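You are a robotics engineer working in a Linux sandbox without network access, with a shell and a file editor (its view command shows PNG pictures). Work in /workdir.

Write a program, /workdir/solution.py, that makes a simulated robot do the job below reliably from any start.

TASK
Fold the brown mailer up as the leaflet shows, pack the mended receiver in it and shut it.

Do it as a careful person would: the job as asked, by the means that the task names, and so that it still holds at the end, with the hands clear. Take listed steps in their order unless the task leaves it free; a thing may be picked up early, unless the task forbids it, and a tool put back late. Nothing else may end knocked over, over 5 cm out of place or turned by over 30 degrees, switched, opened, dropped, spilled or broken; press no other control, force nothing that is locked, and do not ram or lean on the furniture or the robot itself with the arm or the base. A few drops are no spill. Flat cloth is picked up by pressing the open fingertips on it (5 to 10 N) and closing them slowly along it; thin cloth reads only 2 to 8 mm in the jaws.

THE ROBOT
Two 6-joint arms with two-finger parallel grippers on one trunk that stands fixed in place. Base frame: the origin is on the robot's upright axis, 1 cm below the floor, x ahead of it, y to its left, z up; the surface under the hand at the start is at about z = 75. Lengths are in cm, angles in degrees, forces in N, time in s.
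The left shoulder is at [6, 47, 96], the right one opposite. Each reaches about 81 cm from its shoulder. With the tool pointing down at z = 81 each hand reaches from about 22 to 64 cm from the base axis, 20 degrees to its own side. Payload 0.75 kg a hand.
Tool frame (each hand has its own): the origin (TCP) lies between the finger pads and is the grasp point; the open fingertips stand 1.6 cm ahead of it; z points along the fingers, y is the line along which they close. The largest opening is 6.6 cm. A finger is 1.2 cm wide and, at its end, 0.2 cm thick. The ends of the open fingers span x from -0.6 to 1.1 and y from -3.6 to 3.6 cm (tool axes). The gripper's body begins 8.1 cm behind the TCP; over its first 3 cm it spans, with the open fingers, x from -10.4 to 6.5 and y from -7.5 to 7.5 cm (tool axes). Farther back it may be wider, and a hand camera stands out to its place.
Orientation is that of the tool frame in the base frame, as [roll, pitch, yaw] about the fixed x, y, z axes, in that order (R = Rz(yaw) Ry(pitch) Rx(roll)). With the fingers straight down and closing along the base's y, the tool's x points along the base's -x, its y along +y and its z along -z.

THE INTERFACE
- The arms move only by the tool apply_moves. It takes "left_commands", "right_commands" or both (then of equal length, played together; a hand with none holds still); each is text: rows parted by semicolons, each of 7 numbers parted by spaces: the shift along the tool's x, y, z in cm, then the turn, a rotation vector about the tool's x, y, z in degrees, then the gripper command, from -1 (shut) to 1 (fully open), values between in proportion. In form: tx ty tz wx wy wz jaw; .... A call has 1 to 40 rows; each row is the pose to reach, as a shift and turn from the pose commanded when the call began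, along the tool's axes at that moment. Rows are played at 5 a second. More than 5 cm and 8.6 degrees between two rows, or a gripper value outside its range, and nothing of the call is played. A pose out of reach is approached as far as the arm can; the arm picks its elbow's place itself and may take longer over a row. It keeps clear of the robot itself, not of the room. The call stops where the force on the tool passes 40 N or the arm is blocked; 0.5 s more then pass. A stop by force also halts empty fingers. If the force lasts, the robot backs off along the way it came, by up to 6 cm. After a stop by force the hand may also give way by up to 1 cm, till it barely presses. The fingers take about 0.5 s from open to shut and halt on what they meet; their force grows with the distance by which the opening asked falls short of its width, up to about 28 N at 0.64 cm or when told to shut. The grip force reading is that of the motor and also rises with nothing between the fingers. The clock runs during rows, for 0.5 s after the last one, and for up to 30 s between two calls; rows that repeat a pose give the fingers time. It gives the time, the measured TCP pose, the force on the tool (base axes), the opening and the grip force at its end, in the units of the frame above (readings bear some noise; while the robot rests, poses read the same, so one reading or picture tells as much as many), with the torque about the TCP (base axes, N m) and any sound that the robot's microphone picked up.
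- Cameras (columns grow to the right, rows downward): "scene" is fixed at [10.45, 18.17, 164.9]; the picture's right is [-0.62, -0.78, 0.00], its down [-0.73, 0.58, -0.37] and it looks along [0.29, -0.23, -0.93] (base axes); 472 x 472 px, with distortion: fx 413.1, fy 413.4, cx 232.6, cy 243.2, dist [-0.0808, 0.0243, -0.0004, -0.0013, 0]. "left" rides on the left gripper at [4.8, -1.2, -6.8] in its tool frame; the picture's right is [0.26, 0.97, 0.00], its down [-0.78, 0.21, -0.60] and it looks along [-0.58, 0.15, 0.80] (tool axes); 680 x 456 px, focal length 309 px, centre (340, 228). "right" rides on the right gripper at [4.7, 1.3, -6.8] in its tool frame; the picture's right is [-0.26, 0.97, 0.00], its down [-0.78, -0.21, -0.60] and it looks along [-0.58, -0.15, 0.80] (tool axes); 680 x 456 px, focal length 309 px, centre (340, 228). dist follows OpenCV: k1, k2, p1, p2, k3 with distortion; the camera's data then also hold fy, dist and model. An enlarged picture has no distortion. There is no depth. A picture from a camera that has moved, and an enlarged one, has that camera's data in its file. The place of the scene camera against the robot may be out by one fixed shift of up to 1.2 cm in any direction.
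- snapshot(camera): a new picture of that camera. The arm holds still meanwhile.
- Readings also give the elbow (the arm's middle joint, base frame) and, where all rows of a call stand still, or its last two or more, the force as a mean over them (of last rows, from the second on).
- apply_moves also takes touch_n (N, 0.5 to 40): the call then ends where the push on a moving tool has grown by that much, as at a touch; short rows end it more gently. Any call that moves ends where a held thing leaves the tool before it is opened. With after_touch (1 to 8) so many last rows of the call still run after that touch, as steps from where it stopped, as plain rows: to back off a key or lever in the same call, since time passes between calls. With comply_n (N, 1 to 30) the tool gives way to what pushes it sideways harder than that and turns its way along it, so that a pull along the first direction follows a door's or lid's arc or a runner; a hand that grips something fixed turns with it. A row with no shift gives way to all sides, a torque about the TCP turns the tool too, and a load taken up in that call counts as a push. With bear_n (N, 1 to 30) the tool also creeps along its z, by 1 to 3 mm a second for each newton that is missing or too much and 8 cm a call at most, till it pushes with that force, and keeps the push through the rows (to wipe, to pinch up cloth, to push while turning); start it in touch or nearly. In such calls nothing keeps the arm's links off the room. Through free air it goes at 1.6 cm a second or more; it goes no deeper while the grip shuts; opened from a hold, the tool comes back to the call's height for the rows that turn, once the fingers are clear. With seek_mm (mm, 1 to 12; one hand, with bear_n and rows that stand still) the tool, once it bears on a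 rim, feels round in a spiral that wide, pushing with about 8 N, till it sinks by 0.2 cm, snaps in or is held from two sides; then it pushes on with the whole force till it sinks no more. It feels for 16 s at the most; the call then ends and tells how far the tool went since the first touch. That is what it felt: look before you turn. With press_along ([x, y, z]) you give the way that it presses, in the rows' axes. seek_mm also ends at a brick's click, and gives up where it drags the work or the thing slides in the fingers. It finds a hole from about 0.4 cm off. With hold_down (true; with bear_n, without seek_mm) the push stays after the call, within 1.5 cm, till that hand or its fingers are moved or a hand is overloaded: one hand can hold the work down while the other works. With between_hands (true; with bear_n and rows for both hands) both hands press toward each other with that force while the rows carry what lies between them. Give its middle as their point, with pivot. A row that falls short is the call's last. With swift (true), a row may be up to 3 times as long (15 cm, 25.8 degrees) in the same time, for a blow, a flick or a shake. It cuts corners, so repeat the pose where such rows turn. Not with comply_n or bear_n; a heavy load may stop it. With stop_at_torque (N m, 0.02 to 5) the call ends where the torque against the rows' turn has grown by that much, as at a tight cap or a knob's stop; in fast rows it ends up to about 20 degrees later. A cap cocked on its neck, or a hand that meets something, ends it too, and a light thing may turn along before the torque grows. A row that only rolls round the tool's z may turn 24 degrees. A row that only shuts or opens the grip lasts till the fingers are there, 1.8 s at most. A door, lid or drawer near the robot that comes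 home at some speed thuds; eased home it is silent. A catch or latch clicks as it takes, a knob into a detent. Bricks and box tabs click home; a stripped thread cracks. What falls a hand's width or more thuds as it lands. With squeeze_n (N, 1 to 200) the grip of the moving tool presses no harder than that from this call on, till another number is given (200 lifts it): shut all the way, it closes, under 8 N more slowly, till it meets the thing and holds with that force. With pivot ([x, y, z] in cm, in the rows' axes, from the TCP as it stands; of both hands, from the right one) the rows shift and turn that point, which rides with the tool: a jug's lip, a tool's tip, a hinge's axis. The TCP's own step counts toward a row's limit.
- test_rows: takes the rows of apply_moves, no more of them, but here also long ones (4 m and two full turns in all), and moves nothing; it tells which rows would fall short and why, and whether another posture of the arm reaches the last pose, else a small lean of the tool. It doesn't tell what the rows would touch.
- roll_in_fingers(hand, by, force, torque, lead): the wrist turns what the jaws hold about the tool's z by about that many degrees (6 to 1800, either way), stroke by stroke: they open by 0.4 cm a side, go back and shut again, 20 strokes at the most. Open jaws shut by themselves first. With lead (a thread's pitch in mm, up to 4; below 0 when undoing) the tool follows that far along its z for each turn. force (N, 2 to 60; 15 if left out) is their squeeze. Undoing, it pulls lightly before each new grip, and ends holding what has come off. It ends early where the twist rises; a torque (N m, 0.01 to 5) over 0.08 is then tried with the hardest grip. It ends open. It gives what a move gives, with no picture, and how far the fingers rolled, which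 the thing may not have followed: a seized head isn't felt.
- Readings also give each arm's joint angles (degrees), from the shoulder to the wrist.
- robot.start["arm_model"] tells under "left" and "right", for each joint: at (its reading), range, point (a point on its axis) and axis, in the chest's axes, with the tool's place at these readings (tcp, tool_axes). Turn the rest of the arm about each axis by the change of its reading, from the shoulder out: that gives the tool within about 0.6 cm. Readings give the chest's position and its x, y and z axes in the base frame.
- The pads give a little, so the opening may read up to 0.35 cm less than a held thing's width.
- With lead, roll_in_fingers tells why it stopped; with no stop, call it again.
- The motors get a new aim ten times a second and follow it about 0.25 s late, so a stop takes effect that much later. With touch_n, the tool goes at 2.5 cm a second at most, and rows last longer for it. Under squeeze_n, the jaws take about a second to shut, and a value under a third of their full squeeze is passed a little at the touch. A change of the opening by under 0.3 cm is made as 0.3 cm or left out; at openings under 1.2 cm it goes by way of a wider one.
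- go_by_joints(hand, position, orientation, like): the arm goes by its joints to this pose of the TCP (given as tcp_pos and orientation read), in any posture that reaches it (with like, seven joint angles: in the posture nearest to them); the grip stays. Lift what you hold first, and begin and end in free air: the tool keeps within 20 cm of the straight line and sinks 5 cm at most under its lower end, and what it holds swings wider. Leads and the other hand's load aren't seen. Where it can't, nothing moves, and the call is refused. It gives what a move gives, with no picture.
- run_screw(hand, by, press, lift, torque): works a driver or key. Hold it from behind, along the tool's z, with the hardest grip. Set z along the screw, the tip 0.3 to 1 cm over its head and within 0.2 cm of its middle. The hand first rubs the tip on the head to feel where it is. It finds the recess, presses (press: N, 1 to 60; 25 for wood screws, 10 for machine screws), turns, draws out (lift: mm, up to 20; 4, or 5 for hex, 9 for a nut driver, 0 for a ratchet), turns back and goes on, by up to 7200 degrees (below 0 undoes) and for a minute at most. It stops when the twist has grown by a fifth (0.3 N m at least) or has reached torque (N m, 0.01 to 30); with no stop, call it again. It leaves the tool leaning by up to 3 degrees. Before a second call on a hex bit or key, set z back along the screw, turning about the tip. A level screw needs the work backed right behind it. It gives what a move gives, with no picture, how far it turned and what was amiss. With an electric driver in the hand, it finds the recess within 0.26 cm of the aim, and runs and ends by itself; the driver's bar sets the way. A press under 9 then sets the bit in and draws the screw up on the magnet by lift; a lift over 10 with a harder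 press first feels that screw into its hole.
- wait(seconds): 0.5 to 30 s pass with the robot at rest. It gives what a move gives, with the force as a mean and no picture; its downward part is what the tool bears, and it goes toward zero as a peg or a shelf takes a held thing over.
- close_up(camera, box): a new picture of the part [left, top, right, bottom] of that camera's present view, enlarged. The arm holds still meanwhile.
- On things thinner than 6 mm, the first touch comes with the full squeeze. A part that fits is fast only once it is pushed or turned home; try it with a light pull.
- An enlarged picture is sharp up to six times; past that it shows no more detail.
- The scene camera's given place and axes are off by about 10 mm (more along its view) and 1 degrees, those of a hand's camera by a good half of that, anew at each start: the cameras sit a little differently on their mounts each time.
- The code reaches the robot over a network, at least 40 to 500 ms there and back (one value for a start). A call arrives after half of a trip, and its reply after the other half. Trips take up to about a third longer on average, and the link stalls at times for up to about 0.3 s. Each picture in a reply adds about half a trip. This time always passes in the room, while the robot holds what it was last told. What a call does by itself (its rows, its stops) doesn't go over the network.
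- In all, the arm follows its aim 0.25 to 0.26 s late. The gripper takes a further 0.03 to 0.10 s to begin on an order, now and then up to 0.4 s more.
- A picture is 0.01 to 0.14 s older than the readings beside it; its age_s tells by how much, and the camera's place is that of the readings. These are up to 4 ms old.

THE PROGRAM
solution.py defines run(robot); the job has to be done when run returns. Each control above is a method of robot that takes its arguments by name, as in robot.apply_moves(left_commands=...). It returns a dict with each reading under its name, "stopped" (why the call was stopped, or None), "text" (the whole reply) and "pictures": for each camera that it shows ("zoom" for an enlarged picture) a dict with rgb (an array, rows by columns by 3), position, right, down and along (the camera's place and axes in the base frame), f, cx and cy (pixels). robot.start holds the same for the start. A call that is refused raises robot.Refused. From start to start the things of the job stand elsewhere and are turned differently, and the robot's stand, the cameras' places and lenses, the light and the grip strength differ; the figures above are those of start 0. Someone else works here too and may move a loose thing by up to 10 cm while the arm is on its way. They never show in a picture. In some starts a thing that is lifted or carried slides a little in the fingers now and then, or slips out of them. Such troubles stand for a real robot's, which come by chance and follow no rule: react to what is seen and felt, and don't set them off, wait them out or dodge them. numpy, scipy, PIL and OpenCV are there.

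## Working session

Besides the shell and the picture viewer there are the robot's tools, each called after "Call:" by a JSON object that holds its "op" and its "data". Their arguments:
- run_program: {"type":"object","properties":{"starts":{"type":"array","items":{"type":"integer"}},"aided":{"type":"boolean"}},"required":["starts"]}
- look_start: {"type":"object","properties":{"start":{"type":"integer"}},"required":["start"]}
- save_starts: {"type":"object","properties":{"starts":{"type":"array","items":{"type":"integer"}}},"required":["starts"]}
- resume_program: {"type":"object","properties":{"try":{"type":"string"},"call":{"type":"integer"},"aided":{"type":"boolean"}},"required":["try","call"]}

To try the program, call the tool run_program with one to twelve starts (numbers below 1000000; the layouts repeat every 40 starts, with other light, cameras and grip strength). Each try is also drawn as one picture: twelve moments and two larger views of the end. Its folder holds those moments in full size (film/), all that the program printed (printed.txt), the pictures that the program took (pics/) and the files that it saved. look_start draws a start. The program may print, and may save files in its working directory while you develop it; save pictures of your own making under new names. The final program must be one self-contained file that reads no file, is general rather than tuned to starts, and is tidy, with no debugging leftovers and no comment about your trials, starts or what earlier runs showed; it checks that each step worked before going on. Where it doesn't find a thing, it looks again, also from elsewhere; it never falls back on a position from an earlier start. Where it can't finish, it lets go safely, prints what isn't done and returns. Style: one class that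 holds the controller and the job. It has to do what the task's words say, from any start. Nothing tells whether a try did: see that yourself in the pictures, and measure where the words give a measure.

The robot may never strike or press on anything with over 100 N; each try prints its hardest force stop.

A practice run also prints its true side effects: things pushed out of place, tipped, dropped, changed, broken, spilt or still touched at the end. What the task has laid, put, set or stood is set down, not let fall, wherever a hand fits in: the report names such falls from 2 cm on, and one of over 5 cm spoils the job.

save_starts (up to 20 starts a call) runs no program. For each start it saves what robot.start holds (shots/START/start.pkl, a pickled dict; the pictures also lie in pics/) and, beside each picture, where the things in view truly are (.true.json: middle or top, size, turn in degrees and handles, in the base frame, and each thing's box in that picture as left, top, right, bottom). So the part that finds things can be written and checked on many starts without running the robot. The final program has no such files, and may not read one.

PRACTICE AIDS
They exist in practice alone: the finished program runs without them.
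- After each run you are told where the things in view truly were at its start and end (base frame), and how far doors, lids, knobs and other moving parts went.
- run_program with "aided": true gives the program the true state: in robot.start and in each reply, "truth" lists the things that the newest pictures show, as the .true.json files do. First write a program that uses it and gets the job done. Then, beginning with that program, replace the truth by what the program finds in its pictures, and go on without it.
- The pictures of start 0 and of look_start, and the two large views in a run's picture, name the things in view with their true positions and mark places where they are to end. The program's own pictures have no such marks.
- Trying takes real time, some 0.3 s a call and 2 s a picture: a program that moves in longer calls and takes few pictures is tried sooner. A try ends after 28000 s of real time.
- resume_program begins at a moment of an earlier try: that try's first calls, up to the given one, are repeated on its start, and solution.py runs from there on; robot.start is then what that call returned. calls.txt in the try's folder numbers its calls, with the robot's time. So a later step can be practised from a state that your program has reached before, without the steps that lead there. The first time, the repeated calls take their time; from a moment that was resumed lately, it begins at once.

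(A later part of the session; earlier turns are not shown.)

```bash
cd /workdir && cat src/2_vision.py
```

```text
    # ---------------------------------------------------------------- cameras

    @staticmethod
    def nominal_mount(hand):
        """A hand camera in tool axes; a camera's axes are its right, down and along."""
        side = SIDE[hand]
        along, right = unit([-0.5764, -0.153 * side, 0.8027]), vec(-0.256 * side, 0.9667, 0)
        return {'position': vec(4.77, 1.28 * side, -6.78), 'axes': tool_axes(along, np.cross(along, right))}

    @staticmethod
    def project(view, points):
        x, y, depth = ((points - view['position']) @ view['axes']).T
        depth = np.maximum(depth, 0.5)
        x, y = x / depth, y / depth
        if 'dist' in view:
            k1, k2, p1, p2, k3 = view['dist']
            r2 = np.minimum(x * x + y * y, 1.5)
            scale = 1 + k1 * r2 + k2 * r2 ** 2 + k3 * r2 ** 3
            x, y = (x * scale + 2 * p1 * x * y + p2 * (r2 + 2 * x * x),
                    y * scale + 2 * p2 * x * y + p1 * (r2 + 2 * y * y))
        return np.array([view['f'] * x + view['cx'] - 0.5,
                         view.get('fy', view['f']) * y + view['cy'] - 0.5]).T

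    @staticmethod
    def nudged(view, change):
        """The view with its camera shifted and turned by six numbers."""
        return {**view, 'position': view['position'] + change[:3],
                'axes': view['axes'] @ cv2.Rodrigues(np.radians(change[3:]))[0]}

    @staticmethod
    def sample(image, pixels, outside=0.0):
        return map_coordinates(image, [pixels[..., 1], pixels[..., 0]], order=1, cval=outside)

    def on_level(self, view, pixels, height):
        """Where the rays through the pixels meet a level that high over the table."""
        rays = np.stack([(pixels[..., 0] + 0.5 - view['cx']) / view['f'],
                         (pixels[..., 1] + 0.5 - view['cy']) / view['f'],
                         np.ones(pixels.shape[:-1])], -1) @ view['axes'].T
        drop = view['position'][2] - self.origin[2] - height
        return view['position'] + rays * drop / np.maximum(-rays[..., 2:], 1e-3)

    def place_camera(self, view):
        hand = view['camera']
        tcp, axes = self.true_pose(hand, *view['read pose'])
        view.update(position=tcp + axes @ self.mounts[hand]['position'], axes=axes @ self.mounts[hand]['axes'])

    def snapshot(self, camera):
        """A picture with its camera's place and its maps of brightness and of warmth of colour."""
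        if camera not in self.fresh_views:
            view = dict(self.call('snapshot', camera=camera)['pictures'][camera], camera=camera)
            view['axes'] = np.column_stack([view['right'], view['down'], view['along']])
            if camera in HANDS:
                view['read pose'] = self.read_pose(camera)
                self.place_camera(view)
            self.fresh_views[camera] = self.with_colours(view)
        return self.fresh_views[camera]

    @staticmethod
    def with_colours(view):
        red, green, blue = cv2.split(cv2.GaussianBlur(view['rgb'].astype(np.float32), (0, 0), 0.7))
        unclipped = np.where(red > 248, np.maximum(red, 0.95 * green * green / (blue + 1)), red)
        view['bright'] = (red + green + blue) / 3
        view['warm'] = (unclipped - blue) / (unclipped + blue + 12)
        return view

    def classes(self, view):
        """Soft masks of what looks like card, and of what is lit and looks unlike it."""
        warm, bright = self.table_colour.get(view['camera'], (-0.04, np.percentile(view['bright'], 65)))
        card = np.clip((view['warm'] - warm - 0.12) / 0.08, 0, 1)
        light = view['bright'] / bright
        return card * np.clip((light - 0.2) / 0.1, 0, 1), (1 - card) * np.clip((light - 0.3) / 0.25, 0, 1)

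    def table_grid(self, spacing):
        """Points on the table: rows run along x, columns along y."""
        x, y = np.meshgrid(np.arange(-10, 85, spacing), np.arange(-55, 60, spacing), indexing='ij')
        return np.stack([x, y, np.full(x.shape, self.origin[2])], -1)

    # ---------------------------------------------------------------- the flat blank as a gauge

    def sample_blank(self):
        """Draws a map of the blank's panels and spreads points along their edges."""
        self.panel_map = np.full((1200, 1200), -1, np.int32)
        points, tangents, owners = [], [], []
        for index, (_, _, _, outline) in enumerate(PANELS.values()):
            cv2.fillPoly(self.panel_map, [np.int32(np.round(20 * outline[:, 1::-1] + 600))], index)
            for start, end in zip(outline, np.roll(outline, -1, 0)):
                count = int(np.linalg.norm(end - start) / 0.6)
                points += [start + (end - start) * (i + 0.5) / count for i in range(count)]
                tangents += [unit(end - start)] * count
                owners += [index] * count
        self.edges = np.array(points), np.array(tangents), np.array(owners)
        free = self.panel_at(self.edges[0] + 0.6 * np.cross(tangents, Z)) < 0
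        self.rim = self.edges[0][free] + CARD * Z, self.edges[1][free]

    def panel_at(self, points):
        cells = np.clip(20 * points[..., :2] + 600.5, 0, 1199).astype(int)
        return self.panel_map[cells[..., 0], cells[..., 1]]

    def find_blank(self, views):
        """Matches the blank's shape to the table as seen from above; tells how well it fits."""
        grid, evidence = self.table_grid(0.5), 0
        for view in views:
            card, other = self.classes(view)
            trust = 1 if view['camera'] == 'scene' else 0.4
            evidence = evidence + trust * self.sample(card - other, self.project(view, grid))
        span = np.arange(-30, 30.1, 0.5)
        patch = np.stack(np.meshgrid(span, span, [0.0], indexing='ij'), -1)[:, :, 0]
        matches = []
        for yaw in range(SQUARE - 180, SQUARE + 180, 3):
            shape = np.float32(self.panel_at(patch @ turn(Z, yaw)) >= 0)
            around = cv2.dilate(shape, cv2.getStructuringElement(cv2.MORPH_ELLIPSE, (15, 15))) - shape
            scores = cv2.matchTemplate(np.float32(np.clip(evidence, -1, 1)),
                                       shape / shape.sum() - around / around.sum(), cv2.TM_CCORR)
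            row, column = np.unravel_index(scores.argmax(), scores.shape)
            matches.append((scores.max() / 2, *grid[row + 60, column + 60, :2], yaw))
        score, x, y, yaw = max(matches)
        if score > 0.35:
            self.reframe(x, y, yaw)
        return score > 0.35

    def outline_in(self, view, points, tangents):
        """An outline's pixels, and the direction to its left in the picture."""
        pixels = self.project(view, points)
        along = self.project(view, points + 0.02 * tangents) - pixels
        return pixels, along[:, ::-1] * (-1, 1) / (np.linalg.norm(along, axis=1)[:, None] + 1e-9)

    def best_shift(self, image, pixels, normals, reach, width):
        """The shift in the picture at which the image rises most across the outline."""
        span = np.arange(-reach, reach + 1, 2)
        shifts = np.stack(np.meshgrid(span, span), -1).reshape(-1, 1, 2)
        rise = (self.sample(image, pixels + shifts + width * normals, np.nan)
                - self.sample(image, pixels + shifts - width * normals, np.nan))
        return shifts[np.nansum(np.clip(rise, -0.6, 0.6), 1).argmax(), 0]

    @staticmethod
    def peaks(strength, preference, offsets):
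        """Each row's preferred peak, to a fraction of a pixel, and its preference."""
        rows, best = np.arange(len(strength)), preference.argmax(1)
        inner = np.clip(best, 1, len(offsets) - 2)
        before, at, after = (strength[rows, inner + i] for i in (-1, 0, 1))
        fraction = np.clip(0.25 * (before - after) / np.minimum(before - 2 * at + after, -1e-3), -0.5, 0.5)
        return offsets[inner] + fraction, preference[rows, best] * (best == inner)

    def fit_camera(self, view, points, found, normals, start, stiffness, tolerance):
        def misfit(change):
            across = ((self.project(self.nudged(view, change), points) - found) * normals).sum(1)
            return np.r_[across, change * stiffness]
        return least_squares(misfit, start, loss='cauchy', f_scale=tolerance, max_nfev=15)

    def fit_mount(self, hand, views):
        """Finds how a hand camera sits from the outline of its own open fingers."""
        bright = np.max([view['bright'] for view in views], 0)
        camera = {**views[0], **self.nominal_mount(hand)}
        points, tangents = [], []
        for finger in (1, -1):
            corners = FINGER_OUTLINE * vec(1, finger, 1)
            for start, end in zip(corners[[0, 2, 3]], corners[[1, 3, 4]]):
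                points += [start + (end - start) * share for share in np.linspace(0.1, 0.9, 13)]
                tangents += [unit(end - start) * finger] * 13
        points, tangents, change = np.array(points), np.array(tangents), np.zeros(6)
        for search, reach in ((70, 6), (10, 5), (0, 4), (0, 3)):
            pixels, normals = self.outline_in(self.nudged(camera, change), points, tangents)
            for finger in np.split(np.arange(len(points)), 2):
                pixels[finger] += self.best_shift(np.log(bright + 8), pixels[finger], normals[finger], search, 3)
            offsets = np.arange(-reach, reach + 0.1, 0.5)
            across = self.sample(bright, pixels[:, None] + offsets[:, None] * normals[:, None], np.nan)
            rise = np.nan_to_num(across[:, 3:] - across[:, :-3])
            offset, strength = self.peaks(rise, rise, offsets[:-3] + 0.75)
            good = strength > 10
            found = pixels + offset[:, None] * normals
            change = self.fit_camera(camera, points[good], found[good], normals[good], change, 1, 1 + search).x
        fitted = self.nudged(camera, change)
        self.mounts[hand] = {'position': fitted['position'], 'axes': fitted['axes']}

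    def gauge_camera(self, view):
        """A camera's pose in the mailer's frame, from the flat blank's rim, with its weights."""
        points, tangents = self.to_base(self.rim[0]), self.rim[1] @ self.rotation().T
        card, other = self.classes(view)
        shift = self.best_shift(np.where(card + other > 0.5, other - card, np.nan),
                                *self.outline_in(view, points[::2], tangents[::2]), 60, 7)
        change = np.r_[0, 0, 0, np.degrees(vec(shift[1], -shift[0], 0) / view['f']) * 0.85]
        tint = view['warm'] * view['bright']
        for reach in (30, 20, 12, 8, 5, 3, 3):
            pixels, normals = self.outline_in(self.nudged(view, change), points, tangents)
            offsets = np.arange(-reach - 3, reach + 3.1, 0.5)
            across = pixels[:, None] + offsets[:, None] * normals[:, None]
            tints = self.sample(tint, across)
            fall = tints[:, 4:-8] - tints[:, 8:-4]
            is_rim = (self.sample(card, across[:, :-12]) > 0.5) & (self.sample(other, across[:, 12:]) > 0.3)
            offset, strength = self.peaks(fall, fall * is_rim / (1 + (offsets[6:-6] / reach) ** 2), offsets[6:-6])
            good = strength > 3
            if good.sum() < 50:
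                return None
            found = pixels + offset[:, None] * normals
            fit = self.fit_camera(view, points[good], found[good], normals[good], change,
                                  np.repeat([0.08, 0.016], 3) * reach, reach / 5)
            change = fit.x
        if np.median(abs(fit.fun)) > 0.45:
            return None
        spread = 2 * np.linalg.pinv(fit.jac.T @ fit.jac) + np.diag(np.repeat([0.04, 0.1], 3) ** 2)
        fitted = self.nudged(view, change)
        return (self.to_mailer(fitted['position']), self.rotation().T @ fitted['axes'],
                np.linalg.inv(np.linalg.cholesky(spread)))

    def fit_arms(self, views):
        """Solves for both arms' errors and the blank's pose; tells whether the views agree."""
        gauged = []
        for view in views:
            self.place_camera(view)
            hand, measured = view['camera'], self.gauge_camera(view)
            if measured:
                statics = self.statics(hand, self.inverse(hand, *view['read pose']))
                gauged.append((hand, (*view['read pose'], *statics), *measured))
        usual = np.tile(np.repeat([1.5, 0.15, 0.5, 0.3], [6, 3, 3, 6]), 2)

        def misfit(values):
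            errors, rotation = dict(zip(HANDS, np.split(values[4:], 2))), turn(Z, values[3])
            misfits = []
            for hand, arm, position, axes, weights in gauged:
                tcp, tool = self.with_errors(errors[hand], *arm)
                shift = tcp + tool @ self.mounts[hand]['position'] - values[:3] - rotation @ position
                twist = Rotation.from_matrix((rotation @ axes).T @ tool @ self.mounts[hand]['axes'])
                misfits += list(weights @ np.r_[shift, twist.as_rotvec(degrees=True)])
            return np.r_[misfits, values[4:] / usual]

        start = np.concatenate([self.origin, [self.yaw], *self.arm_errors.values()])
        fit = least_squares(misfit, start, loss='soft_l1', f_scale=2, max_nfev=25)
        self.arm_errors = dict(zip(HANDS, np.split(fit.x[4:], 2)))
        self.origin, self.yaw = fit.x[:3], fit.x[3]
        self.aim = {hand: (*self.fingertips(hand), OPEN, np.zeros(3)) for hand in HANDS}
        agreeing = [hand for (hand, *_), rest in zip(gauged, fit.fun[:-36].reshape(-1, 6))
                    if np.linalg.norm(rest) < 8]
        return min(map(agreeing.count, HANDS)) >= len(views) / 3

    def note_table_colour(self, views):
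        around = self.to_base(self.rim[0] + 4 * np.cross(self.rim[1], Z))
        for camera in {view['camera'] for view in views}:
            colours = []
            for view in (view for view in views if view['camera'] == camera):
                pixels = self.project(view, around)
                pixels = pixels[self.sample(self.classes(view)[1], pixels) > 0.6]
                colours += zip(self.sample(view['warm'], pixels), self.sample(view['bright'], pixels))
            if len(colours) > 20:
                self.table_colour[camera] = np.median(colours, 0)

    def survey_table(self, views):
        """Finds the foot of the leaflet behind and the seam to the wooden table on the right."""
        grid, layers = self.table_grid(0.25), []
        for view in views:
            self.place_camera(view)
            warm, bright = self.table_colour[view['camera']]
            unlike = np.maximum((view['warm'] - warm) / 0.09, np.log((view['bright'] + 1) / bright) / 0.4)
            unlike = np.where(view['bright'] > 0.55 * bright, np.clip(unlike, 0, 1), np.nan)
            layers.append(self.sample(unlike, self.project(view, grid), np.nan))
        seen = np.isfinite(layers).sum(0)
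        unlike = np.where(seen > 0, np.nansum(layers, 0) / np.maximum(seen, 1), np.nan)
        unlike[cv2.dilate(np.uint8(self.panel_at(self.to_mailer(grid)) >= 0), np.ones((5, 5))) > 0] = np.nan

        def border(outward, sideways, distances, span):
            best = (0, 0, 0)
            for slope in np.tan(np.radians(np.arange(-12, 12.1, 1))):
                points = (np.add.outer(distances, slope * (span - span.mean()))[..., None] * outward
                          + span[:, None] * sideways)
                strips = self.sample(unlike, 4 * (points - grid[0, 0])[..., 1::-1], np.nan)
                rise = sum(np.nansum(strips[4 + i:len(strips) - 4 + i] - strips[4 - i:-4 - i], 1) for i in (1, 2, 4))
                rise = (rise / 3 - 0.5 * np.nansum(strips[:-8], 1)) / len(span)
                best = max(best, (rise.max(), distances[4 + rise.argmax()] - slope * span.mean(), slope))
            if best[0] < 0.12:
                raise RuntimeError('the free part of the table could not be made out')
            return outward.sum() * vec(*best[1:])

        self.table_side = border(-V, U, np.arange(5, 54, 0.25), np.arange(26, 58, 0.5))
        self.leaflet = border(U, V, np.arange(48, 80, 0.25), self.side_y(60) + np.arange(21, 55, 0.5))

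    # ---------------------------------------------------------------- following the folds

    def weigh(self, view, thing, other):
        """Adds to a view what a shape gains by covering a pixel, and its edges at two scales."""
        unsure = cv2.morphologyEx(np.uint8(view['bright'] < 0.2 * self.table_colour[view['camera']][1]),
                                  cv2.MORPH_OPEN, np.ones((7, 7)))
        for hand in HANDS:
            at, axes = self.fingertips(hand)
            parts = self.hand_parts(hand, self.gap(hand))
            for part in parts[:2] if hand == view['camera'] else parts:
                corners = self.project(view, self.to_base(part @ axes.T + at))
                cv2.fillConvexPoly(unsure, cv2.convexHull(np.int32(corners)), 1)
        view['clear'] = np.float32(1 - cv2.dilate(unsure, np.ones((9, 9))))
        view['gain'] = np.float32((thing - other) * view['clear'])
        view['slopes'] = {}
        for blur in (1, 3):
            layers = cv2.GaussianBlur(cv2.merge([np.log(view['bright'] + 10), 2 * view['warm']]), (0, 0), blur)
            across, down = (cv2.Sobel(layers, -1, *order) * blur / 8 for order in ((1, 0), (0, 1)))
            view['slopes'][blur] = cv2.merge([(across * across).sum(2), (across * down).sum(2),
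                                              (down * down).sum(2), view['clear']])
        return view

    def mailer_view(self, view):
        card, other = self.classes(view)
        height, width = card.shape
        x, y, _ = self.on_level(view, np.stack(np.meshgrid(range(width), range(height)), -1), 0).transpose(2, 0, 1)
        on_table = (x < self.leaflet_x(y) - 0.5) & (y > self.side_y(x) + 0.5) & (y < self.side_y(x) + 75)
        self.weigh(view, card * np.where(on_table, 1, 0.3), other)
        view['card spots'] = np.nonzero((card * view['clear'])[::3, ::3] > 0.5)
        view['shades'] = np.log(view['bright'][::3, ::3][view['card spots']] + 10)
        return view

    @staticmethod
    def unevenness(view, polygons):
        """How many card pixels differ in shade from the rest of their panel; later panels lie on top."""
        panels = np.zeros(view['gain'][::3, ::3].shape, np.uint8)
        for number, polygon in enumerate(polygons, 1):
            cv2.fillPoly(panels, [np.int32(16 / 3 * polygon)], number, shift=4)
        owners = panels[view['card spots']]
        means = np.bincount(owners, view['shades']) / np.maximum(np.bincount(owners), 1)
        return 9 * np.minimum(((view['shades'] - means[owners]) / 0.5) ** 2, 1)[owners > 0].sum()

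    @staticmethod
    def panel_frames(folds):
        """Each panel's rotation and shift from the flat blank."""
        frames = {None: (np.eye(3), np.zeros(3))}
        for name, (parent, hinge, axis, _) in PANELS.items():
            rotation, shift = frames[parent]
            fold = turn(axis, folds[name])
            frames[name] = (rotation @ fold, shift + rotation @ (hinge - fold @ hinge))
        return tuple(np.array(part) for part in zip(*(frames[name] for name in PANELS)))

    def shape_score(self, view, polygons, points, tangents, blur):
        """How well a shape covers the right pixels and lays its edges on the picture's edges."""
        mask = np.zeros(view['gain'].shape, np.uint8)
        for polygon in polygons:
            cv2.fillPoly(mask, [np.int32(16 * polygon)], 1, shift=4)
        cover = cv2.mean(view['gain'], mask)[0] * cv2.countNonZero(mask)
        pixels = self.project(view, points)
        dx, dy = (self.project(view, points + 0.6 * tangents) - pixels).T
        xx, xy, yy, clear = cv2.remap(view['slopes'][blur], np.float32(pixels[None]), None, cv2.INTER_LINEAR)[0].T
        length = np.hypot(dx, dy) + 1e-6
        slope = np.sqrt(np.maximum(xx * dy * dy - 2 * xy * dx * dy + yy * dx * dx, 0)) / length
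        return cover + 4 * (clear * length * (slope / (slope + 0.05) - 0.3)).sum()

    def mailer_score(self, views, state, blur):
        rotations, shifts = self.panel_frames(state)
        placed = turn(Z, state['yaw'])
        rotations, shifts = placed @ rotations, shifts @ placed.T + vec(state['x'], state['y'], self.origin[2])
        flat, tangents, owners = (np.concatenate([part, part]) for part in self.edges)
        flat[len(flat) // 2:, 2] = CARD
        points = np.einsum('nij,nj->ni', rotations[owners], flat) + shifts[owners]
        tangents = np.einsum('nij,nj->ni', rotations[owners], tangents)
        faces = [(panel[3] + height * Z) @ rotation.T + shift
                 for panel, rotation, shift in zip(PANELS.values(), rotations, shifts) for height in (0.04, 0.26)]
        cuts = np.cumsum([len(face) for face in faces])[:-1]
        centres = np.array([face.mean(0) for face in faces[::2]])
        local = (points - shifts[:, None]) @ rotations
        score = 0
        for view in views:
            eye = (view['position'] - shifts[:, None]) @ rotations
            share = (CARD / 2 - eye[..., 2]) / (local[..., 2] - eye[..., 2] + 1e-9)
            crossed = self.panel_at(eye + share[..., None] * (local - eye)) == np.arange(len(PANELS))[:, None]
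            shown = ~(crossed & (share > 0) & (share < 1)).any(0)
            polygons = np.split(self.project(view, np.vstack(faces)), cuts)
            nearness = 100 * (centres[:, 2] > 1) - np.linalg.norm(centres - view['position'], axis=1)
            score += (self.shape_score(view, polygons, points[shown], tangents[shown], blur)
                      - self.unevenness(view, [polygons[2 * i] for i in nearness.argsort()]))
        return score

    @staticmethod
    def climb(score, state, steps, scales):
        """Betters the state by one kind of step at a time, ever finer."""
        for scale in scales:
            blur = 3 if scale > 1 else 1
            best = score(state, blur)
            for step in steps:
                for direction in (scale, -scale):
                    for stride in range(8):
                        trial = {**state, **{name: state[name] + direction * by for name, by in step.items()}}
                        value = score(trial, blur)
                        if value < best + 0.5:
                            break
                        state, best = trial, value
                    if stride:
                        break
        return state

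    def fit_mailer(self, views, guesses):
        """The mailer's pose and folds; guesses holds lists of other folds that are worth a try."""
        def score(state, blur):
            return self.mailer_score(views, state, blur)

        state = {**self.folds, 'x': self.origin[0], 'y': self.origin[1], 'yaw': self.yaw}
        steps = [{'x': 0.15}, {'y': 0.15}, {'yaw': 0.8}]
        for blur, scales in ((3, (4, 2, 1)), (1, ())):
            for options in guesses:
                state = max([state] + [{**state, **option} for option in options], key=lambda s: score(s, blur))
            state = self.climb(score, state, steps, scales)
        names = [name for name in PANELS if any(name in options[0] for options in guesses)]
        steps += [{name: 2} for name in names]
        steps += [{PANELS[name][0]: 2, name: -2.8} for name in names if PANELS[name][0] in names]
        return self.climb(score, state, steps, (2, 1, 0.5, 0.25))

    def look(self, *hinges, guesses=(), cameras=HANDS):
        """Measures where the mailer is, and how far the named hinges are folded."""
        views = [self.mailer_view(self.snapshot(camera)) for camera in cameras if camera != self.holder]
        guesses = [[{name: angle} for angle in range(-40, 125, 5)] for name in hinges] + list(guesses)
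        state = self.fit_mailer(views, guesses)
        self.reframe(state['x'], state['y'], state['yaw'])
        self.folds = {name: state[name] for name in PANELS}

    # ---------------------------------------------------------------- finding the receiver

    def receiver_score(self, view, state, blur):
        rotation = turn(Z, state['yaw'])
        centre = vec(state['x'], state['y'], self.origin[2] + RECEIVER[2] / 2)
        signs = np.array([(x, y, z) for z in (1, -1) for x, y in ((1, 1), (-1, 1), (-1, -1), (1, -1))])
        corners = signs * RECEIVER / 2 @ rotation.T + centre
        sides = np.roll(corners[:4], -1, 0) - corners[:4]
        points = np.vstack([corners[:4] + share * sides for share in np.linspace(0.1, 0.9, 9)])
        tangents = np.tile([unit(side) for side in sides], (9, 1))
        outline = cv2.convexHull(np.float32(self.project(view, corners)))
        return self.shape_score(view, [outline], points, tangents, blur), cv2.contourArea(outline)

    def spot_receiver(self, view):
        """The place and yaw of the blue thing of the receiver's size on this table, or None."""
        warm, bright = self.table_colour[view['camera']]
        blue = np.clip((warm - view['warm'] - 0.1) / 0.1, 0, 1)
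        light = view['bright'] / bright
        count, blobs = cv2.connectedComponents(cv2.dilate(np.uint8(blue > 0.9), np.ones((5, 5))))
        found = []
        for label in range(1, count):
            pixels = np.argwhere((blobs == label) & (blue > 0.5))[:, ::-1]
            x, y, _ = self.on_level(view, (pixels.min(0) + pixels.max(0)) / 2, RECEIVER[2] / 2)
            if len(pixels) < 40 or not (10 < x < self.leaflet_x(y) + 12 and -6 < y - self.side_y(x) < 75):
                continue
            thing = cv2.fillConvexPoly(np.zeros_like(blue), cv2.convexHull(np.int32(pixels)), 1)
            self.weigh(view, thing, (1 - thing) * np.clip((light - 0.3) / 0.4, 0, 1))

            def score(state, blur):
                return self.receiver_score(view, state, blur)[0]

            state = {'x': x, 'y': y}
            for scales in ((4, 2), (4, 2, 1, 0.5)):
                state = max(({**state, 'yaw': yaw} for yaw in range(0, 180, 10)), key=lambda s: score(s, 3))
                state = self.climb(score, state, [{'x': 0.15}, {'y': 0.15}, {'yaw': 2}], scales)
            value, area = self.receiver_score(view, state, 1)
            found.append((value / max(area, thing.sum()), state['x'], state['y'], state['yaw']))
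        return max(found)[1:] if found and max(found)[0] > 0.45 else None
```

```bash
cd /workdir && sed -n 1,330p src/3_job.py
```

```text
    # ---------------------------------------------------------------- getting ready

    def overview(self, x=34):
        """Pictures of the whole table, with the arms out of the scene camera's way."""
        views = []
        for spin in (-90, 0):
            self.go_to_viewpoints({hand: self.viewpoint(hand, x, 3 - 30 * side, 27, 0, 0, spin)
                                   for hand, side in SIDE.items()})
            views += [self.snapshot(hand) for hand in HANDS]
        return views + [self.snapshot('scene')]

    def calibrate(self, x, lift, poses):
        """Measures the flat blank and the arms' errors from pictures taken all round it."""
        views = []
        for u, v, height, *angles in poses:
            self.go_to_viewpoints({hand: self.viewpoint(hand, x + v, self.origin[1] - side * u, height + lift, *angles)
                                   for hand, side in SIDE.items()})
            views += [self.snapshot(hand) for hand in HANDS]
        self.fit_arms(views)
        return views if self.fit_arms(views) else []

    def survey(self):
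        """Finds the blank and the bounds of the table, and calibrates cameras and arms."""
        views = self.overview()
        if not self.find_blank(views) and not self.find_blank(views + self.overview(42)):
            return False
        for hand in HANDS:
            self.fit_mount(hand, [view for view in views if view['camera'] == hand])
        self.note_table_colour(views)
        near = self.calibrate(35, 7, CALIBRATION_POSES[2:8])
        if near:
            self.note_table_colour(views + near)
            self.survey_table(views[:-1] + near)
            for hand in HANDS:
                self.fit_mount(hand, [view for view in views + near if view['camera'] == hand])
        return bool(near)

    def farthest_x(self, y, yaw):
        """How far from the robot the flat blank may lie without touching the leaflet."""
        x, across, _ = (self.rim[0] @ turn(Z, yaw).T).T
        return (self.leaflet_x(y + across) - x).min() - 1.3

    def working_y(self):
        """Where the mailer leaves the right hand room to work low down beside it."""
        return max(self.side_y(35) + 32, 4)

    def lay_out_blank(self):
        """Slides the blank to where a hand fits between it and the trunk, turning it if need be."""
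        y = max(self.working_y(), 7)
        yaw = next((yaw for yaw in range(SQUARE, SQUARE - 45, -5) if self.farthest_x(y, yaw)
                    > np.interp(SQUARE - yaw, (0, 15, 45), (37, 36.7, 33.5))), SQUARE - 45)
        goal = vec(min(self.farthest_x(y, yaw), 38.5), y, yaw)
        self.stand_by(*HANDS)
        self.look()
        start = vec(*self.origin[:2], self.yaw)
        if all(abs(goal - start) < (0.7, 1.5, 4)):
            return bool(self.calibrate(min(self.origin[0] + 2, 38), 0, CALIBRATION_POSES))
        stations = [(min(x, self.farthest_x(y, yaw)), y, yaw) for x, y, yaw in np.linspace(start, goal, 7)]
        tracks = {}
        for hand, side in SIDE.items():
            options = [[vec(x, y, self.origin[2]) + turn(Z, yaw) @ vec(side * u, v, CARD)
                        for x, y, yaw in [start] + stations[1:]]
                       for u, v in ((12, 0), (11, 3), (7, 4), (6.5, 9), (6, 14))]
            axes = turn(Z, SQUARE) @ lean(hand, 30, 5)
            track = max(options, key=lambda track: min(1.5, *(self.room_for(hand, at, axes, 0) for at in track)))
            tracks[hand] = self.to_mailer(np.array(track))
        self.move_both({hand: [way(track[0] + 7 * Z, self.squared() @ lean(hand, 30, 5), 0), way(track[0] + Z)]
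                        for hand, track in tracks.items()}, step=3)
        self.move_both({hand: [way(track[0]), way(force=-8 * Z)] for hand, track in tracks.items()}, step=0.3)
        self.move_both({hand: [way(at, force=2.5 * unit(at - before) - 8 * Z) for before, at in zip(track, track[1:])]
                        for hand, track in tracks.items()}, step=0.8)
        for _ in range(3):
            lags = {hand: (tracks[hand][-1] - self.fingertips(hand)[0]) * (1, 1, 0) for hand in HANDS}
            if max(map(np.linalg.norm, lags.values())) > 0.4:
                self.move_both({hand: [way(self.aim[hand][0] + lag)] for hand, lag in lags.items()}, step=0.3)
        ends = {hand: vec(*self.fingertips(hand)[0][:2], CARD) for hand in HANDS}
        self.move_both({hand: [way(at, force=-5 * Z), way(force=0), way(at + 1.5 * Z, rows=2), way(at + 7 * Z)]
                        for hand, at in ends.items()})
        return False

    # ---------------------------------------------------------------- handling the receiver

    def find_receiver(self, *places):
        """Looks for the receiver near the given places, then all over the table."""
        places += tuple((x, self.side_y(x) + across) for across in (12, 27, 42) for x in (42, 34, 50))
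        for x, y in places:
            self.go_to_viewpoints({'right': self.viewpoint('right', max(x - 12, 27), y, 24, 0, 0, -90)})
            seen = self.spot_receiver(self.snapshot('right'))
            if seen:
                return seen
        raise RuntimeError('the receiver is nowhere to be seen')

    def receiver_grip(self, x, y, yaw, slants):
        """The roomiest grip across the receiver's width: place, axes and slant along its length."""
        grips = []
        for flip, slant, out in itertools.product((0, 180), slants, (0, -7, 7)):
            axes = turn(Z, yaw + flip) @ lean('right', out, slant, 90)
            at = vec(x, y, self.origin[2] + 1.65) + axes[:, 2]
            merit = min(self.room_for('right', at, axes, OPEN), 2) - abs(out) / 7 + axes[0, 0] / 5
            grips.append((merit, self.to_mailer(at), self.rotation().T @ axes, slant))
        return max(grips, key=lambda grip: grip[0])[1:]

    def pick_receiver(self, seen, slants):
        """Closes in on the receiver, looking again on the way, grips it and tells the slant."""
        hand = 'right'
        for height in (10, 4, 4, 4):
            at, axes, slant = self.receiver_grip(*seen, slants)
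            self.travel({hand: way(at + height * Z, axes, OPEN)})
            before, seen = seen, self.spot_receiver(self.snapshot(hand))
            if not seen:
                raise RuntimeError('the receiver is no longer where it was')
            dx, dy, twist = np.subtract(seen, before)
            if height < 5 and np.hypot(dx, dy) < 0.3 and abs((twist + 90) % 180 - 90) < 5:
                break
        self.move(hand, way(at), step=0.8)
        self.move(hand, way(gap=0), dwell=5, squeeze_n=14)
        self.carrying = True
        self.check_grip()
        return slant

    def check_grip(self):
        if abs(self.gap('right') - RECEIVER[0]) > 0.5:
            self.carrying = False
            raise RuntimeError('the receiver is not in the fingers')

    def set_receiver_down(self, at):
        self.check_grip()
        self.move('right', way(at), way(force=-3 * Z), step=0.8)
        self.carrying = False
        self.move('right', way(gap=5.8, force=0, rows=3), self.backed_off('right', 8), squeeze_n=200)

    def park_receiver(self):
        """Puts the receiver in the table's far right corner, out of the way of the folding."""
        hand = 'right'
        y = self.side_y(55) + 5.5
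        x = min(self.leaflet_x(y) - 2, 57)
        self.receiver = self.find_receiver()
        if np.hypot(self.receiver[0] - x, self.receiver[1] - y) < 2.5:
            return True
        slant = self.pick_receiver(self.receiver, (-19, 19))
        at, axes, _ = self.receiver_grip(x, y, SQUARE - 5, (slant,))
        self.move(hand, way(self.aim[hand][0] + 1.5 * Z))
        self.travel({hand: way(at + 1.5 * Z, axes)})
        self.set_receiver_down(at)
        self.travel({hand: self.viewpoint(hand, x - 14, y, 21, 0)})
        return False

    def pack_receiver(self):
        hand = 'right'
        if self.holder:
            self.carry(self.origin[0], max(self.side_y(38) + 26, 4))
            self.release()
        self.stand_by(*HANDS)
        self.look()
        if self.receiver_inside():
            return True
        self.pick_receiver(self.find_receiver(self.receiver[:2]), (-19,))
        axes = lean(hand, 0, -19, 90)
        start, at = self.aim[hand][0], vec(0, 0.1, 1.95) + axes[:, 2]
        self.move(hand, way(start + 1.5 * Z))
        self.travel({hand: way(vec(22, start[1] - 4, 2.2), axes)})
        self.move(hand, way(vec(22, -3, 2.2)), way(vec(17, -3, 2.5)), way(vec(15, -2.5, 8)),
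                  way(at - 7 * axes[:, 2]), step=2.5)
        self.set_receiver_down(at)
        self.move(hand, way(vec(19, -4, 13)), step=2.5)
        return False

    def receiver_inside(self):
        self.move('right', way(vec(9, -2.5, 13), lean('right', -8, -8)), step=3, dwell=2)
        seen = self.spot_receiver(self.snapshot('right'))
        self.stand_by('right')
        return bool(seen) and all(abs(self.to_mailer(vec(*seen[:2], 0))[:2]) < (6, 4))

    # ---------------------------------------------------------------- holding the mailer

    def hold_down(self, hand, u, v, axes, force, gap=OPEN):
        """Presses the card on the table with the fingertips."""
        at = vec(u, v, 0.4)
        self.move(hand, way(at + Z - 7 * axes[:, 2], axes, gap), way(at + 0.7 * Z), step=3)
        self.move(hand, way(at), way(force=-force * Z), step=0.3)
        self.holder = hand

    def hold_front(self, hand, force=8, u=3.2, height=2.4, out=30):
        """Pinches the front wall, sets it upright and presses the mailer down by it."""
        if self.holder == hand:
            return
        self.release()
        self.look('front')
        side, axes = SIDE[hand], lean(hand, out)
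        at = vec(side * u, -5.3, height)
        entry = at - 3.8 * np.cos(np.radians(self.folds['front'])) * V
        self.move(hand, way(vec(15 * side, -5.5, 11), axes, 3.3), way(entry - 7 * axes[:, 2]), step=3)
        self.move(hand, way(entry), step=1)
        self.move(hand, way(at, gap=0, rows=5), way(force=-force * Z), dwell=2)
        self.holder, self.folds['front'] = hand, 90

    def release(self):
        """Takes the holding hand off the mailer."""
        hand, self.holder = self.holder, None
        if hand:
            self.move(hand, way(force=0), way(gap=max(self.aim[hand][2], 3.3), rows=3),
                      self.backed_off(hand, 8), step=2)
            self.withdraw(hand)

    def withdraw(self, hand):
        """Takes a hand that is clear of the card out sideways, and up to stand by."""
        u, v, height = self.aim[hand][0]
        self.move(hand, way(vec(SIDE[hand] * max(abs(u), 18), min(v, 6), max(height, 11))), step=3, dwell=0)
        self.stand_by(hand)

    def carry(self, x, y):
        """Slides the mailer by its front wall to a place square to the robot."""
        at, axes, _, force = self.aim[self.holder]
        if np.hypot(x - self.origin[0], y - self.origin[1]) > 1.5 or abs(self.yaw - SQUARE) > 5:
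            self.move(self.holder, way(force=0))
            self.reframe(x, y, SQUARE)
            self.move(self.holder, way(at, axes), way(force=force), swing=4)

    # ---------------------------------------------------------------- front and back wall

    def fold_front_wall(self):
        hand, hinge, length = 'left', vec(-2.2, -5.15, 0.15), 5.3

        def edge(angle, tilt, depth=0, push=0, lift=0, clear=0, out=0):
            """The wall's edge lies on the near finger's inner face, depth above its tip."""
            axes, along, normal = lean(hand, out, tilt), radial(-V, angle), radial(-V, angle + 90)
            inward = axes[:, 2] if axes[:, 2] @ normal < 0 and angle < 130 else -along
            return way(hinge + (length + clear) * along - 0.15 * normal + depth * inward, axes,
                       np.interp(angle, (45, 90), (OPEN, 4.6)), -1, lift * normal - push * along)

        def beside(clear, height, tilt, force=None):
            return way(hinge - (length + clear) * V + height * Z, lean(hand, 0, tilt), OPEN, -1, force)

        self.stand_by(*HANDS)
        self.look('front')
        angle = self.folds['front']
        if angle > 72:
            return True
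        self.hold_down('right', 3, 2.9, self.squared() @ lean('right', 42), 16, 2.5)
        self.look()
        if angle < 12:
            # Pressed against the edge, the finger lifts the wall by friction until it stays ajar.
            self.move(hand, beside(0.6, 4, -10), beside(0.4, 1, -10), step=3)
            self.move(hand, beside(0.3, -0.11, -10), way(force=-2 * Z),
                      beside(0, -0.11, -10, 6.4 * V - 1.5 * Z), step=0.3)
            self.move(hand, *(edge(a, tilt, 0, 6.4, 3.8) for a, tilt in ((10, -10), (20, -7), (29, -3))),
                      step=0.2, swing=3)
            self.move(hand, edge(16, -8, push=1), edge(10, -13, clear=0.6), beside(0.4, 0, -16),
                      beside(-0.3, 0, -16, 3 * V), step=0.5)
        else:
            self.move(hand, beside(0.6, 8, -10), beside(0.4, 0.3, -16), step=2)
        self.move(hand, *(edge(a, -16, 0.7, 3, lift) for a, lift in ((14, 3.8), (30, 3.8), (45, 2.6))), step=0.25)
        self.move(hand, *(edge(a, -15, np.interp(a, (60, 100), (0.7, 1.1)), 2, 2.3, 0, np.interp(a, (75, 120), (0, 25)))
                          for a in (65, 90, 115, 135, 150)), step=0.4, dwell=0)
        self.move(hand, way(force=self.aim[hand][3] - 10 * Z))
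        self.call('wait', seconds=10)
        self.move(hand, *(edge(a, -15, 1.1, 0, max(0, a - 80) / 20, 0, 25) for a in (135, 120, 105, 90, 70)), step=0.8)
        self.move(hand, way(self.aim[hand][0] + 5 * Z))
        self.withdraw(hand)
        self.release()
        return False

    @staticmethod
    def under_lid(hand, angle, u=6.2, effort=0.0, inward=0.0):
        """The lower finger lies behind the lid, which stands in line with the back wall."""
        side, along, normal = SIDE[hand], radial(V, angle), radial(V, angle + 90)
        axes = (turn(U, np.interp(angle, (0, 75, 115), (0, 62, 75)))
                @ turn(Z, -side * np.interp(angle, (25, 60), (8, 0)))
                @ lean(hand, np.interp(angle, (5, 30), (61, 72)), 0, -90))
        return way(vec(side * u, 5.15, 0.15) + 9.3 * along - 0.25 * normal, axes,
                   np.interp(angle, (25, 50), (OPEN, 3.3)), -side,
                   effort * crease_moment(16, angle) / 9.3 * (normal - inward * along))

    @staticmethod
    def behind_lid(hand, angle, u=5.5, effort=0.0):
        """The shut fingertips bear on the back of the lid, in line with the back wall."""
        along, normal, radius = radial(V, angle), radial(V, angle + 90), np.interp(angle, (60, 150), (9.5, 8.5))
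        axes = lean(hand, np.interp(angle, (45, 90, 150), (66, 62, 45)), np.interp(angle, (45, 80, 140), (30, 35, 0)))
        return way(vec(SIDE[hand] * u, 5.15, 0.15) + radius * along - 0.35 * normal, axes, 0,
                   force=np.clip(effort, 0, 1) * crease_moment(16, angle) / radius * (normal - 0.5 * along))

    def crack_back_wall(self):
        """Lifts the blank by its front wall, slips a finger under the lid and starts the crease."""
        hand, holder = 'left', 'right'
        y = self.working_y()
        self.hold_front(hand if self.yaw < SQUARE - 15 else holder, force=2)
        self.carry(min(self.farthest_x(y, SQUARE), 38), y)
        self.hold_front(holder, force=2)
        self.look()
        self.move(hand, way(vec(-20, 10, 10), lean(hand, 61, 0, -90)), self.under_lid(hand, 5, 13.5), step=2.5)
        at, axes = self.aim[holder][:2]
        tilt = turn(U, -14)
        self.move(holder, way(25.15 * V + tilt @ (at - 25.15 * V), tilt @ axes, force=0))
        self.move(hand, self.under_lid(hand, 5), step=0.8)
        self.move(holder, way(at, axes))
        self.release()
        self.look('front', 'back', cameras=(holder,))
        self.hold_down(holder, 1.5, -0.3, turn(Z, -20) @ lean(holder, 30), 14, 2.5)
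        self.move(hand, *(self.under_lid(hand, a, effort=1) for a in (20, 35, 50, 65, 77)), step=0.8)
        self.move(hand, *(self.under_lid(hand, a) for a in (65, 45, 25)), self.under_lid(hand, 25, 17))
        self.withdraw(hand)
        self.release()

    def fold_back_wall(self):
        hand = 'left'
        self.look('back', 'front', 'lid')
        angle = self.folds['back']
        if angle > 81:
            return True
        if angle < 20:
            self.crack_back_wall()
            return False
        self.hold_down('right', 15, 0, lean('right', 35), 15)
        self.look()
        if angle < 48:
            self.move(hand, way(vec(-20, 8, 11), lean(hand, 61, 0, -90)), self.under_lid(hand, angle - 12, 17), step=2.5)
            self.move(hand, self.under_lid(hand, angle - 12), step=1)
            self.move(hand, *(self.under_lid(hand, a, effort=min(1, (a - 35) / 45), inward=0.5)
                              for a in (40, 55, 70, 85, 100, 112)), step=0.8)
            self.move(hand, *(self.under_lid(hand, a) for a in (90, 70, 45)), self.under_lid(hand, 45, 15))
            angle = 53
        self.move(hand, self.behind_lid(hand, angle - 13, 17), self.behind_lid(hand, angle - 13))
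        self.move(hand, *(self.behind_lid(hand, a, effort=(a - angle) / 55) for a in np.linspace(angle, 158, 8)),
                  step=0.8)
        self.call('wait', seconds=15)
        self.move(hand, *(self.behind_lid(hand, a, effort=(a - 80) / 55) for a in (135, 120, 105, 90, 68)),
                  self.behind_lid(hand, 68, 17), step=1.2)
        self.withdraw(hand)
        self.release()
        return False
```

```bash
cd /workdir && sed -n 331,700p src/3_job.py
```

```text
    def erect_back_wall(self, hand):
        self.move(hand, self.behind_lid(hand, 66, 17), self.behind_lid(hand, 66), step=2.5)
        self.move(hand, self.behind_lid(hand, 85), self.behind_lid(hand, 102), step=0.8, dwell=3)
        self.move(hand, self.behind_lid(hand, 76), self.behind_lid(hand, 76, 17))

    # ---------------------------------------------------------------- ears and side walls

    def fold_ear(self, hand, end, start, angle):
        """Sweeps an ear in with the shut fingertips; end is 1 at the back wall, -1 at the front."""
        side = SIDE[hand]

        def behind(a, effort=0, back=0):
            along, normal = (turn(Z, -side * end * b) @ (side * U) for b in (a, a + 90))
            radius = np.interp(a, (0, 60, 120), (3.5, 3.4, 3.6))
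            axes = (lean(hand, 50, np.interp(a, (0, 45, 110), (22, 10, -25)), np.interp(a, (0, 60), (-83, -95)))
                    if end > 0 else lean(hand, 50, np.interp(a, (0, 60, 160), (-25, -8, 6)), -90))
            hinge = vec(side * 7.99, end * np.interp(a, (0, 40, 100, 160), (5.2, 5.1, 5.3, 5.4)),
                        np.interp(a, (0, 35, 90, 150), (1, 1.25, 2, 1.6)))
            clear = np.interp(a, (0, 50, 90, 160), (0.6, 0.45, 0.3, 0.6))
            return way(hinge + radius * along - clear * normal + back * vec(0.8 * side, 0, 0.6), axes, 0,
                       force=effort * crease_moment(4.8, a) / radius * normal)

        self.move(hand, behind(start, back=9), behind(start), step=2)
        self.move(hand, *(behind(a, 1) for a in np.linspace(0, angle, 11)), step=0.5)
        self.call('wait', seconds=3)
        self.move(hand, *(behind(a) for a in (130, 110, 85, 65)), behind(65, back=9), step=1)

    def fold_ears(self, hand):
        self.hold_front(OTHER[hand])
        self.carry(min(self.leaflet_x(self.working_y()) - 22, 38), self.working_y())
        self.look('back', 'lid', f'{hand} back ear', f'{hand} front ear')
        back, front = self.folds[f'{hand} back ear'], self.folds[f'{hand} front ear']
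        if back < 68:
            self.fold_ear(hand, 1, min(back, 0) - 16, 150)
        if front < 68:
            self.fold_ear(hand, -1, min(front, 0) - 13, 145)
        self.stand_by(hand)
        return min(back, front) >= 68

    @staticmethod
    def astride(hand, inner, outer, forward=0, force=0):
        """The fingertips at two places, each given by its distance out from the middle and its height."""
        (out, height), (across, rise) = np.add(outer, inner) / 2, np.subtract(outer, inner)
        axes = turn(U, -forward) @ lean(hand, np.degrees(np.arctan2(-rise, across)), 0, -90)
        return way(vec(SIDE[hand] * out, -2, height), axes, np.hypot(across, rise), force=force)

    def raise_side_wall(self, hand):
        """Gets under the side flap while the holder tips the box, and bends it over the ears."""
        side, holder = SIDE[hand], OTHER[hand]

        def behind(hinge, angle, radius, out, gap, push):
            along, normal = radial(side * U, angle), radial(side * U, angle + 90)
            return way(vec(side * 8.31, -2, hinge) + radius * along - 0.25 * normal,
                       lean(hand, out, 0, -90), gap, side, push * normal)

        def rising(angle, radius=None):
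            return behind(0.15, angle, radius or np.interp(angle, (5, 30), (10.3, 8.7)), 53,
                          np.interp(angle, (25, 75), (0, 4.6)), crease_moment(11.4, angle) / 9)

        self.move(hand, way(vec(20.5 * side, -2, 9), lean(hand, 53, 0, -90), 0), rising(4, 12.5), step=2)
        at, axes, _, force = self.aim[holder]
        tilt = turn(U, -13)
        self.move(holder, way(force=0), way(5.15 * V + tilt @ (at - 5.15 * V), tilt @ axes))
        self.move(hand, rising(4.5), rising(14), step=0.6)
        self.move(holder, way(at, axes), way(force=force))
        self.move(hand, *map(rising, (30, 45, 60, 75, 92)), step=0.8, dwell=0)
        self.move(hand, *(behind(5.5, a, 3.7, np.interp(a, (92, 165), (55, 38)), 5.6, 3) for a in (120, 145, 165)),
                  step=0.5, dwell=0)

    def latch_side_wall(self, hand):
        """Rolls the inner wall down, pinches both walls together and presses the tab home."""
        side = SIDE[hand]

        def rolling(angle):
            cosine, sine = np.cos(np.radians(angle)), np.sin(np.radians(angle))
            inner = vec(7.64, 5.4) + 3.1 * vec(cosine, sine) + 0.15 * vec(sine, -cosine)
            return self.astride(hand, inner, (8.45, 2.3), np.interp(angle, (190, 240), (0, -20)), -3 * cosine ** 2 * Z)

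        def rocked(out):
            return turn(U, 20) @ lean(hand, out, 0, -90)

        def pinch(out, width, gap=0, height=2.3, force=2):
            return way(vec(side * (8.47 - width / 2), -2, height + width / 2 * np.sin(np.radians(out))),
                       rocked(out), gap, force=-force * Z)

        self.move(hand, *map(rolling, range(180, 241, 15)), step=0.4, swing=4)
        self.move(hand, pinch(-3, 2.3, 2.3), swing=4)
        self.move(hand, pinch(-3, 1.8), way(rows=3), pinch(2, 1.3), swing=2, dwell=2, squeeze_n=12)
        self.move(hand, pinch(-2, 1), pinch(-2, 1, 0, 1.7, 16), swing=2, dwell=2)
        self.move(hand, pinch(0, 1, 0, 2, 3), way(gap=2.3, force=0, rows=3),
                  way(vec(side * 7.9, -3, 7.2), rocked(8)), squeeze_n=200)
        self.move(hand, way(vec(side * 7.85, -1.5, 7.2), rocked(6)), way(gap=0.33, rows=3), step=2.5)
        self.move(hand, way(vec(side * 7.85, -1.5, 5.7)), way(force=-15 * Z), step=0.4, dwell=3)
        self.move(hand, way(force=0), way(vec(side * 9, -2, 9)), way(vec(side * 18, -2, 10)), step=2.5)

    def fold_side_wall(self, hand):
        names = [f'{hand} {name}' for name in ('outer', 'top', 'inner')]
        self.hold_front(OTHER[hand])
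        self.look('back', 'lid', guesses=[[dict(zip(names, angles)) for angles in SIDE_WALL_SHAPES]])
        outer, top, inner = (self.folds[name] for name in names)
        if outer > 80 and top + inner > 150:
            self.folds.update(zip(names, SIDE_WALL_SHAPES[-1]))
            self.folds.update({f'{hand} front ear': 90, f'{hand} back ear': 90})
            return True
        if self.folds[f'{OTHER[hand]} outer'] < 80:
            self.erect_back_wall(hand)
        if top + inner < 80:
            self.raise_side_wall(hand)
        else:
            self.move(hand, way(vec(18 * SIDE[hand], 0, 12)), self.astride(hand, (11.5, 10.5), (15.5, 5.7)),
                      self.astride(hand, (8.2, 7.3), (12.2, 2.5)), step=2)
            self.move(hand, self.astride(hand, (6, 7), (10, 2.4)), self.astride(hand, (4.5, 6), (8.45, 2.3)), step=0.6)
        self.latch_side_wall(hand)
        self.stand_by(hand)
        return False

    # ---------------------------------------------------------------- the lid

    @staticmethod
    def on_tuck(lid, tuck, distance, clear=0):
        """A point over the tuck flap's outer face, that far from its crease."""
        return (LID_HINGE + LID_LENGTH * radial(V, 90 + lid) + distance * radial(V, 90 + lid + tuck)
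                + clear * radial(V, lid + tuck))

    def crease_tuck(self):
        hand = 'left'
        self.hold_front('right')
        self.look('lid', 'tuck')
        lid, start = self.folds['lid'], self.folds['tuck']
        if start > 35:
            return True

        def grip(angle, gap, back=0):
            return way(self.on_tuck(lid, angle, 2.7) - (4.2 + back) * U, turn(U, lid + angle) @ tool_axes(U, -V), gap)

        self.move(hand, way(vec(-20, 0, 17), lean(hand, 60, 0, -90)), grip(start, 3.3, 9), grip(start, 3.3), step=2)
        self.move(hand, way(gap=0), dwell=3)
        self.move(hand, *(grip(a, 0) for a in np.linspace(start, 110, 7)), dwell=10)
        self.move(hand, *(grip(a, 0) for a in (90, 70, 55)), way(gap=2, rows=3), grip(55, 2, 14))
        self.stand_by(hand)
        return False

    def fold_wing(self, hand):
        side = SIDE[hand]

        def behind(a, effort=0, back=0):
            along, normal = (turn(Z, -side * b) @ (side * U) for b in (a, a + 90))
            axes = turn(Z, -side * np.interp(a, (0, 50, 120), (-12, 0, 28))) @ lean(hand, 72, 0, -90)
            hinge = vec(side * 7.21, np.interp(a, (0, 40, 100, 150), (4.5, 4.2, 4.6, 4.9)), 10.4)
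            clear = np.interp(a, (0, 50, 90, 160), (0.6, 0.45, 0.3, 0.6))
            return way(hinge + 3.5 * along - clear * normal + back * vec(side, 0, 0.3), axes, 0,
                       force=effort * crease_moment(9.2, a) / 3.5 * normal)

        self.hold_front(OTHER[hand], u=3.7, height=3.4, out=35)
        self.look('lid', f'{hand} wing')
        if self.folds[f'{hand} wing'] > 76:
            return True
        self.move(hand, behind(-25, back=9), behind(-25), step=2)
        self.move(hand, *(behind(a, 1) for a in range(0, 151, 15)), step=0.5)
        self.call('wait', seconds=5)
        self.move(hand, *map(behind, (135, 110, 85, 65)), behind(65, back=10), step=1)
        self.stand_by(hand)
        return False

    def shut_lid(self):
        """Brings the lid down by its ridge, with the tuck flap pinched in, and presses it home."""
        hand = 'left'

        def ridge(lid, tuck, forward, force, gap=None):
            """The near fingertip lies on the tuck flap; with no gap given, the far one on the lid."""
            near, across = self.on_tuck(lid, tuck, 3.6 if 50 < tuck < 100 else 3.3, 0.15), radial(V, -forward)
            gap = gap or ((LID_HINGE - near) @ radial(V, lid) + 0.15) / (across @ radial(V, lid))
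            return way(near + gap / 2 * across - 0.5 * U, turn(U, -forward) @ lean(hand, 10), gap, force=-force * Z)

        def press(lid, forward, force, gap):
            far = LID_HINGE + (LID_LENGTH - 3.3) * radial(V, 90 + lid) + 0.15 * radial(V, lid)
            return way(far - gap / 2 * radial(V, -forward) - 0.5 * U, turn(U, -forward) @ lean(hand, 10), gap,
                       force=-force * Z)

        self.release()
        self.look('lid', 'tuck', guesses=[[{'lid': 90, 'tuck': 92}]])
        if self.folds['lid'] > 86:
            return True
        ready = ridge(5, 42, 5, 0, 6)
        at, axes, gap, _ = ready['pose']
        self.move('right', way(vec(25, -1, 18)))
        self.move(hand, way(vec(-18, 0, 21)), way(at + 2.5 * Z, axes, gap), ready, step=2.5)
        self.move(hand, ridge(6, 65, 7, 4, 5.6), ridge(8, 95, 10, 4, 5), ridge(16, 118, 12, 4, 4.6),
                  ridge(20, 120, 12, 1), ridge(32, 120, 0, 1.5), ridge(45, 120, -12, 2), ridge(58, 120, -24, 2),
                  ridge(68, 120, -33, 2), step=0.5, swing=4)
        self.move(hand, press(72, -28, 3, 4.2), press(80, -20, 4, 5.6), press(90, -10, 8, 5.6), step=0.4, dwell=3)
        self.move(hand, way(force=0), way(vec(-3, -2, 14)))
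        self.stand_by(*HANDS)
        self.call('wait', seconds=3)
        return False

    # ---------------------------------------------------------------- the job

    def let_go(self):
        """Frees both hands, whatever they were doing, and takes them clear of the mailer."""
        self.holder, self.carrying = None, False
        self.take_over()
        for hand in HANDS:
            self.move(hand, way(gap=min(self.gap(hand) + 2, OPEN), rows=3), self.backed_off(hand, 6), squeeze_n=200)
            self.withdraw(hand)

    def achieve(self, name, step, *arguments):
        """A step looks first and tells whether it is done; if it is not, it acts and is asked again."""
        for _ in range(ATTEMPTS):
            try:
                if step(*arguments):
                    return True
            except (RuntimeError, self.robot.Refused) as trouble:
                print(f'{name}: {trouble}')
                self.let_go()
        return False

    def steps(self):
        return [('finding the mailer', self.survey),
                ('putting the receiver aside', self.park_receiver),
                ('laying the mailer out', self.lay_out_blank),
                ('folding the front wall', self.fold_front_wall),
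                ('folding the back wall', self.fold_back_wall),
                ('folding the left ears', self.fold_ears, 'left'),
                ('folding the right ears', self.fold_ears, 'right'),
                ('folding the right side wall', self.fold_side_wall, 'right'),
                ('folding the left side wall', self.fold_side_wall, 'left'),
                ('packing the receiver', self.pack_receiver),
                ('creasing the tuck flap', self.crease_tuck),
                ('folding the left wing', self.fold_wing, 'left'),
                ('folding the right wing', self.fold_wing, 'right'),
                ('shutting the lid', self.shut_lid)]

    def work(self):
        remaining = self.steps()
        try:
            self.take_over()
            while remaining and self.achieve(*remaining[0]):
                remaining.pop(0)
            self.release()
        except (RuntimeError, self.robot.Refused) as trouble:
            print(f'The hands could not be taken clear: {trouble}')
        if remaining:
            print('Not done: ' + ', '.join(name for name, *_ in remaining))
        else:
            print('The receiver is packed and the mailer is shut.')


def run(robot):
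    MailerPacker(robot).work()
```

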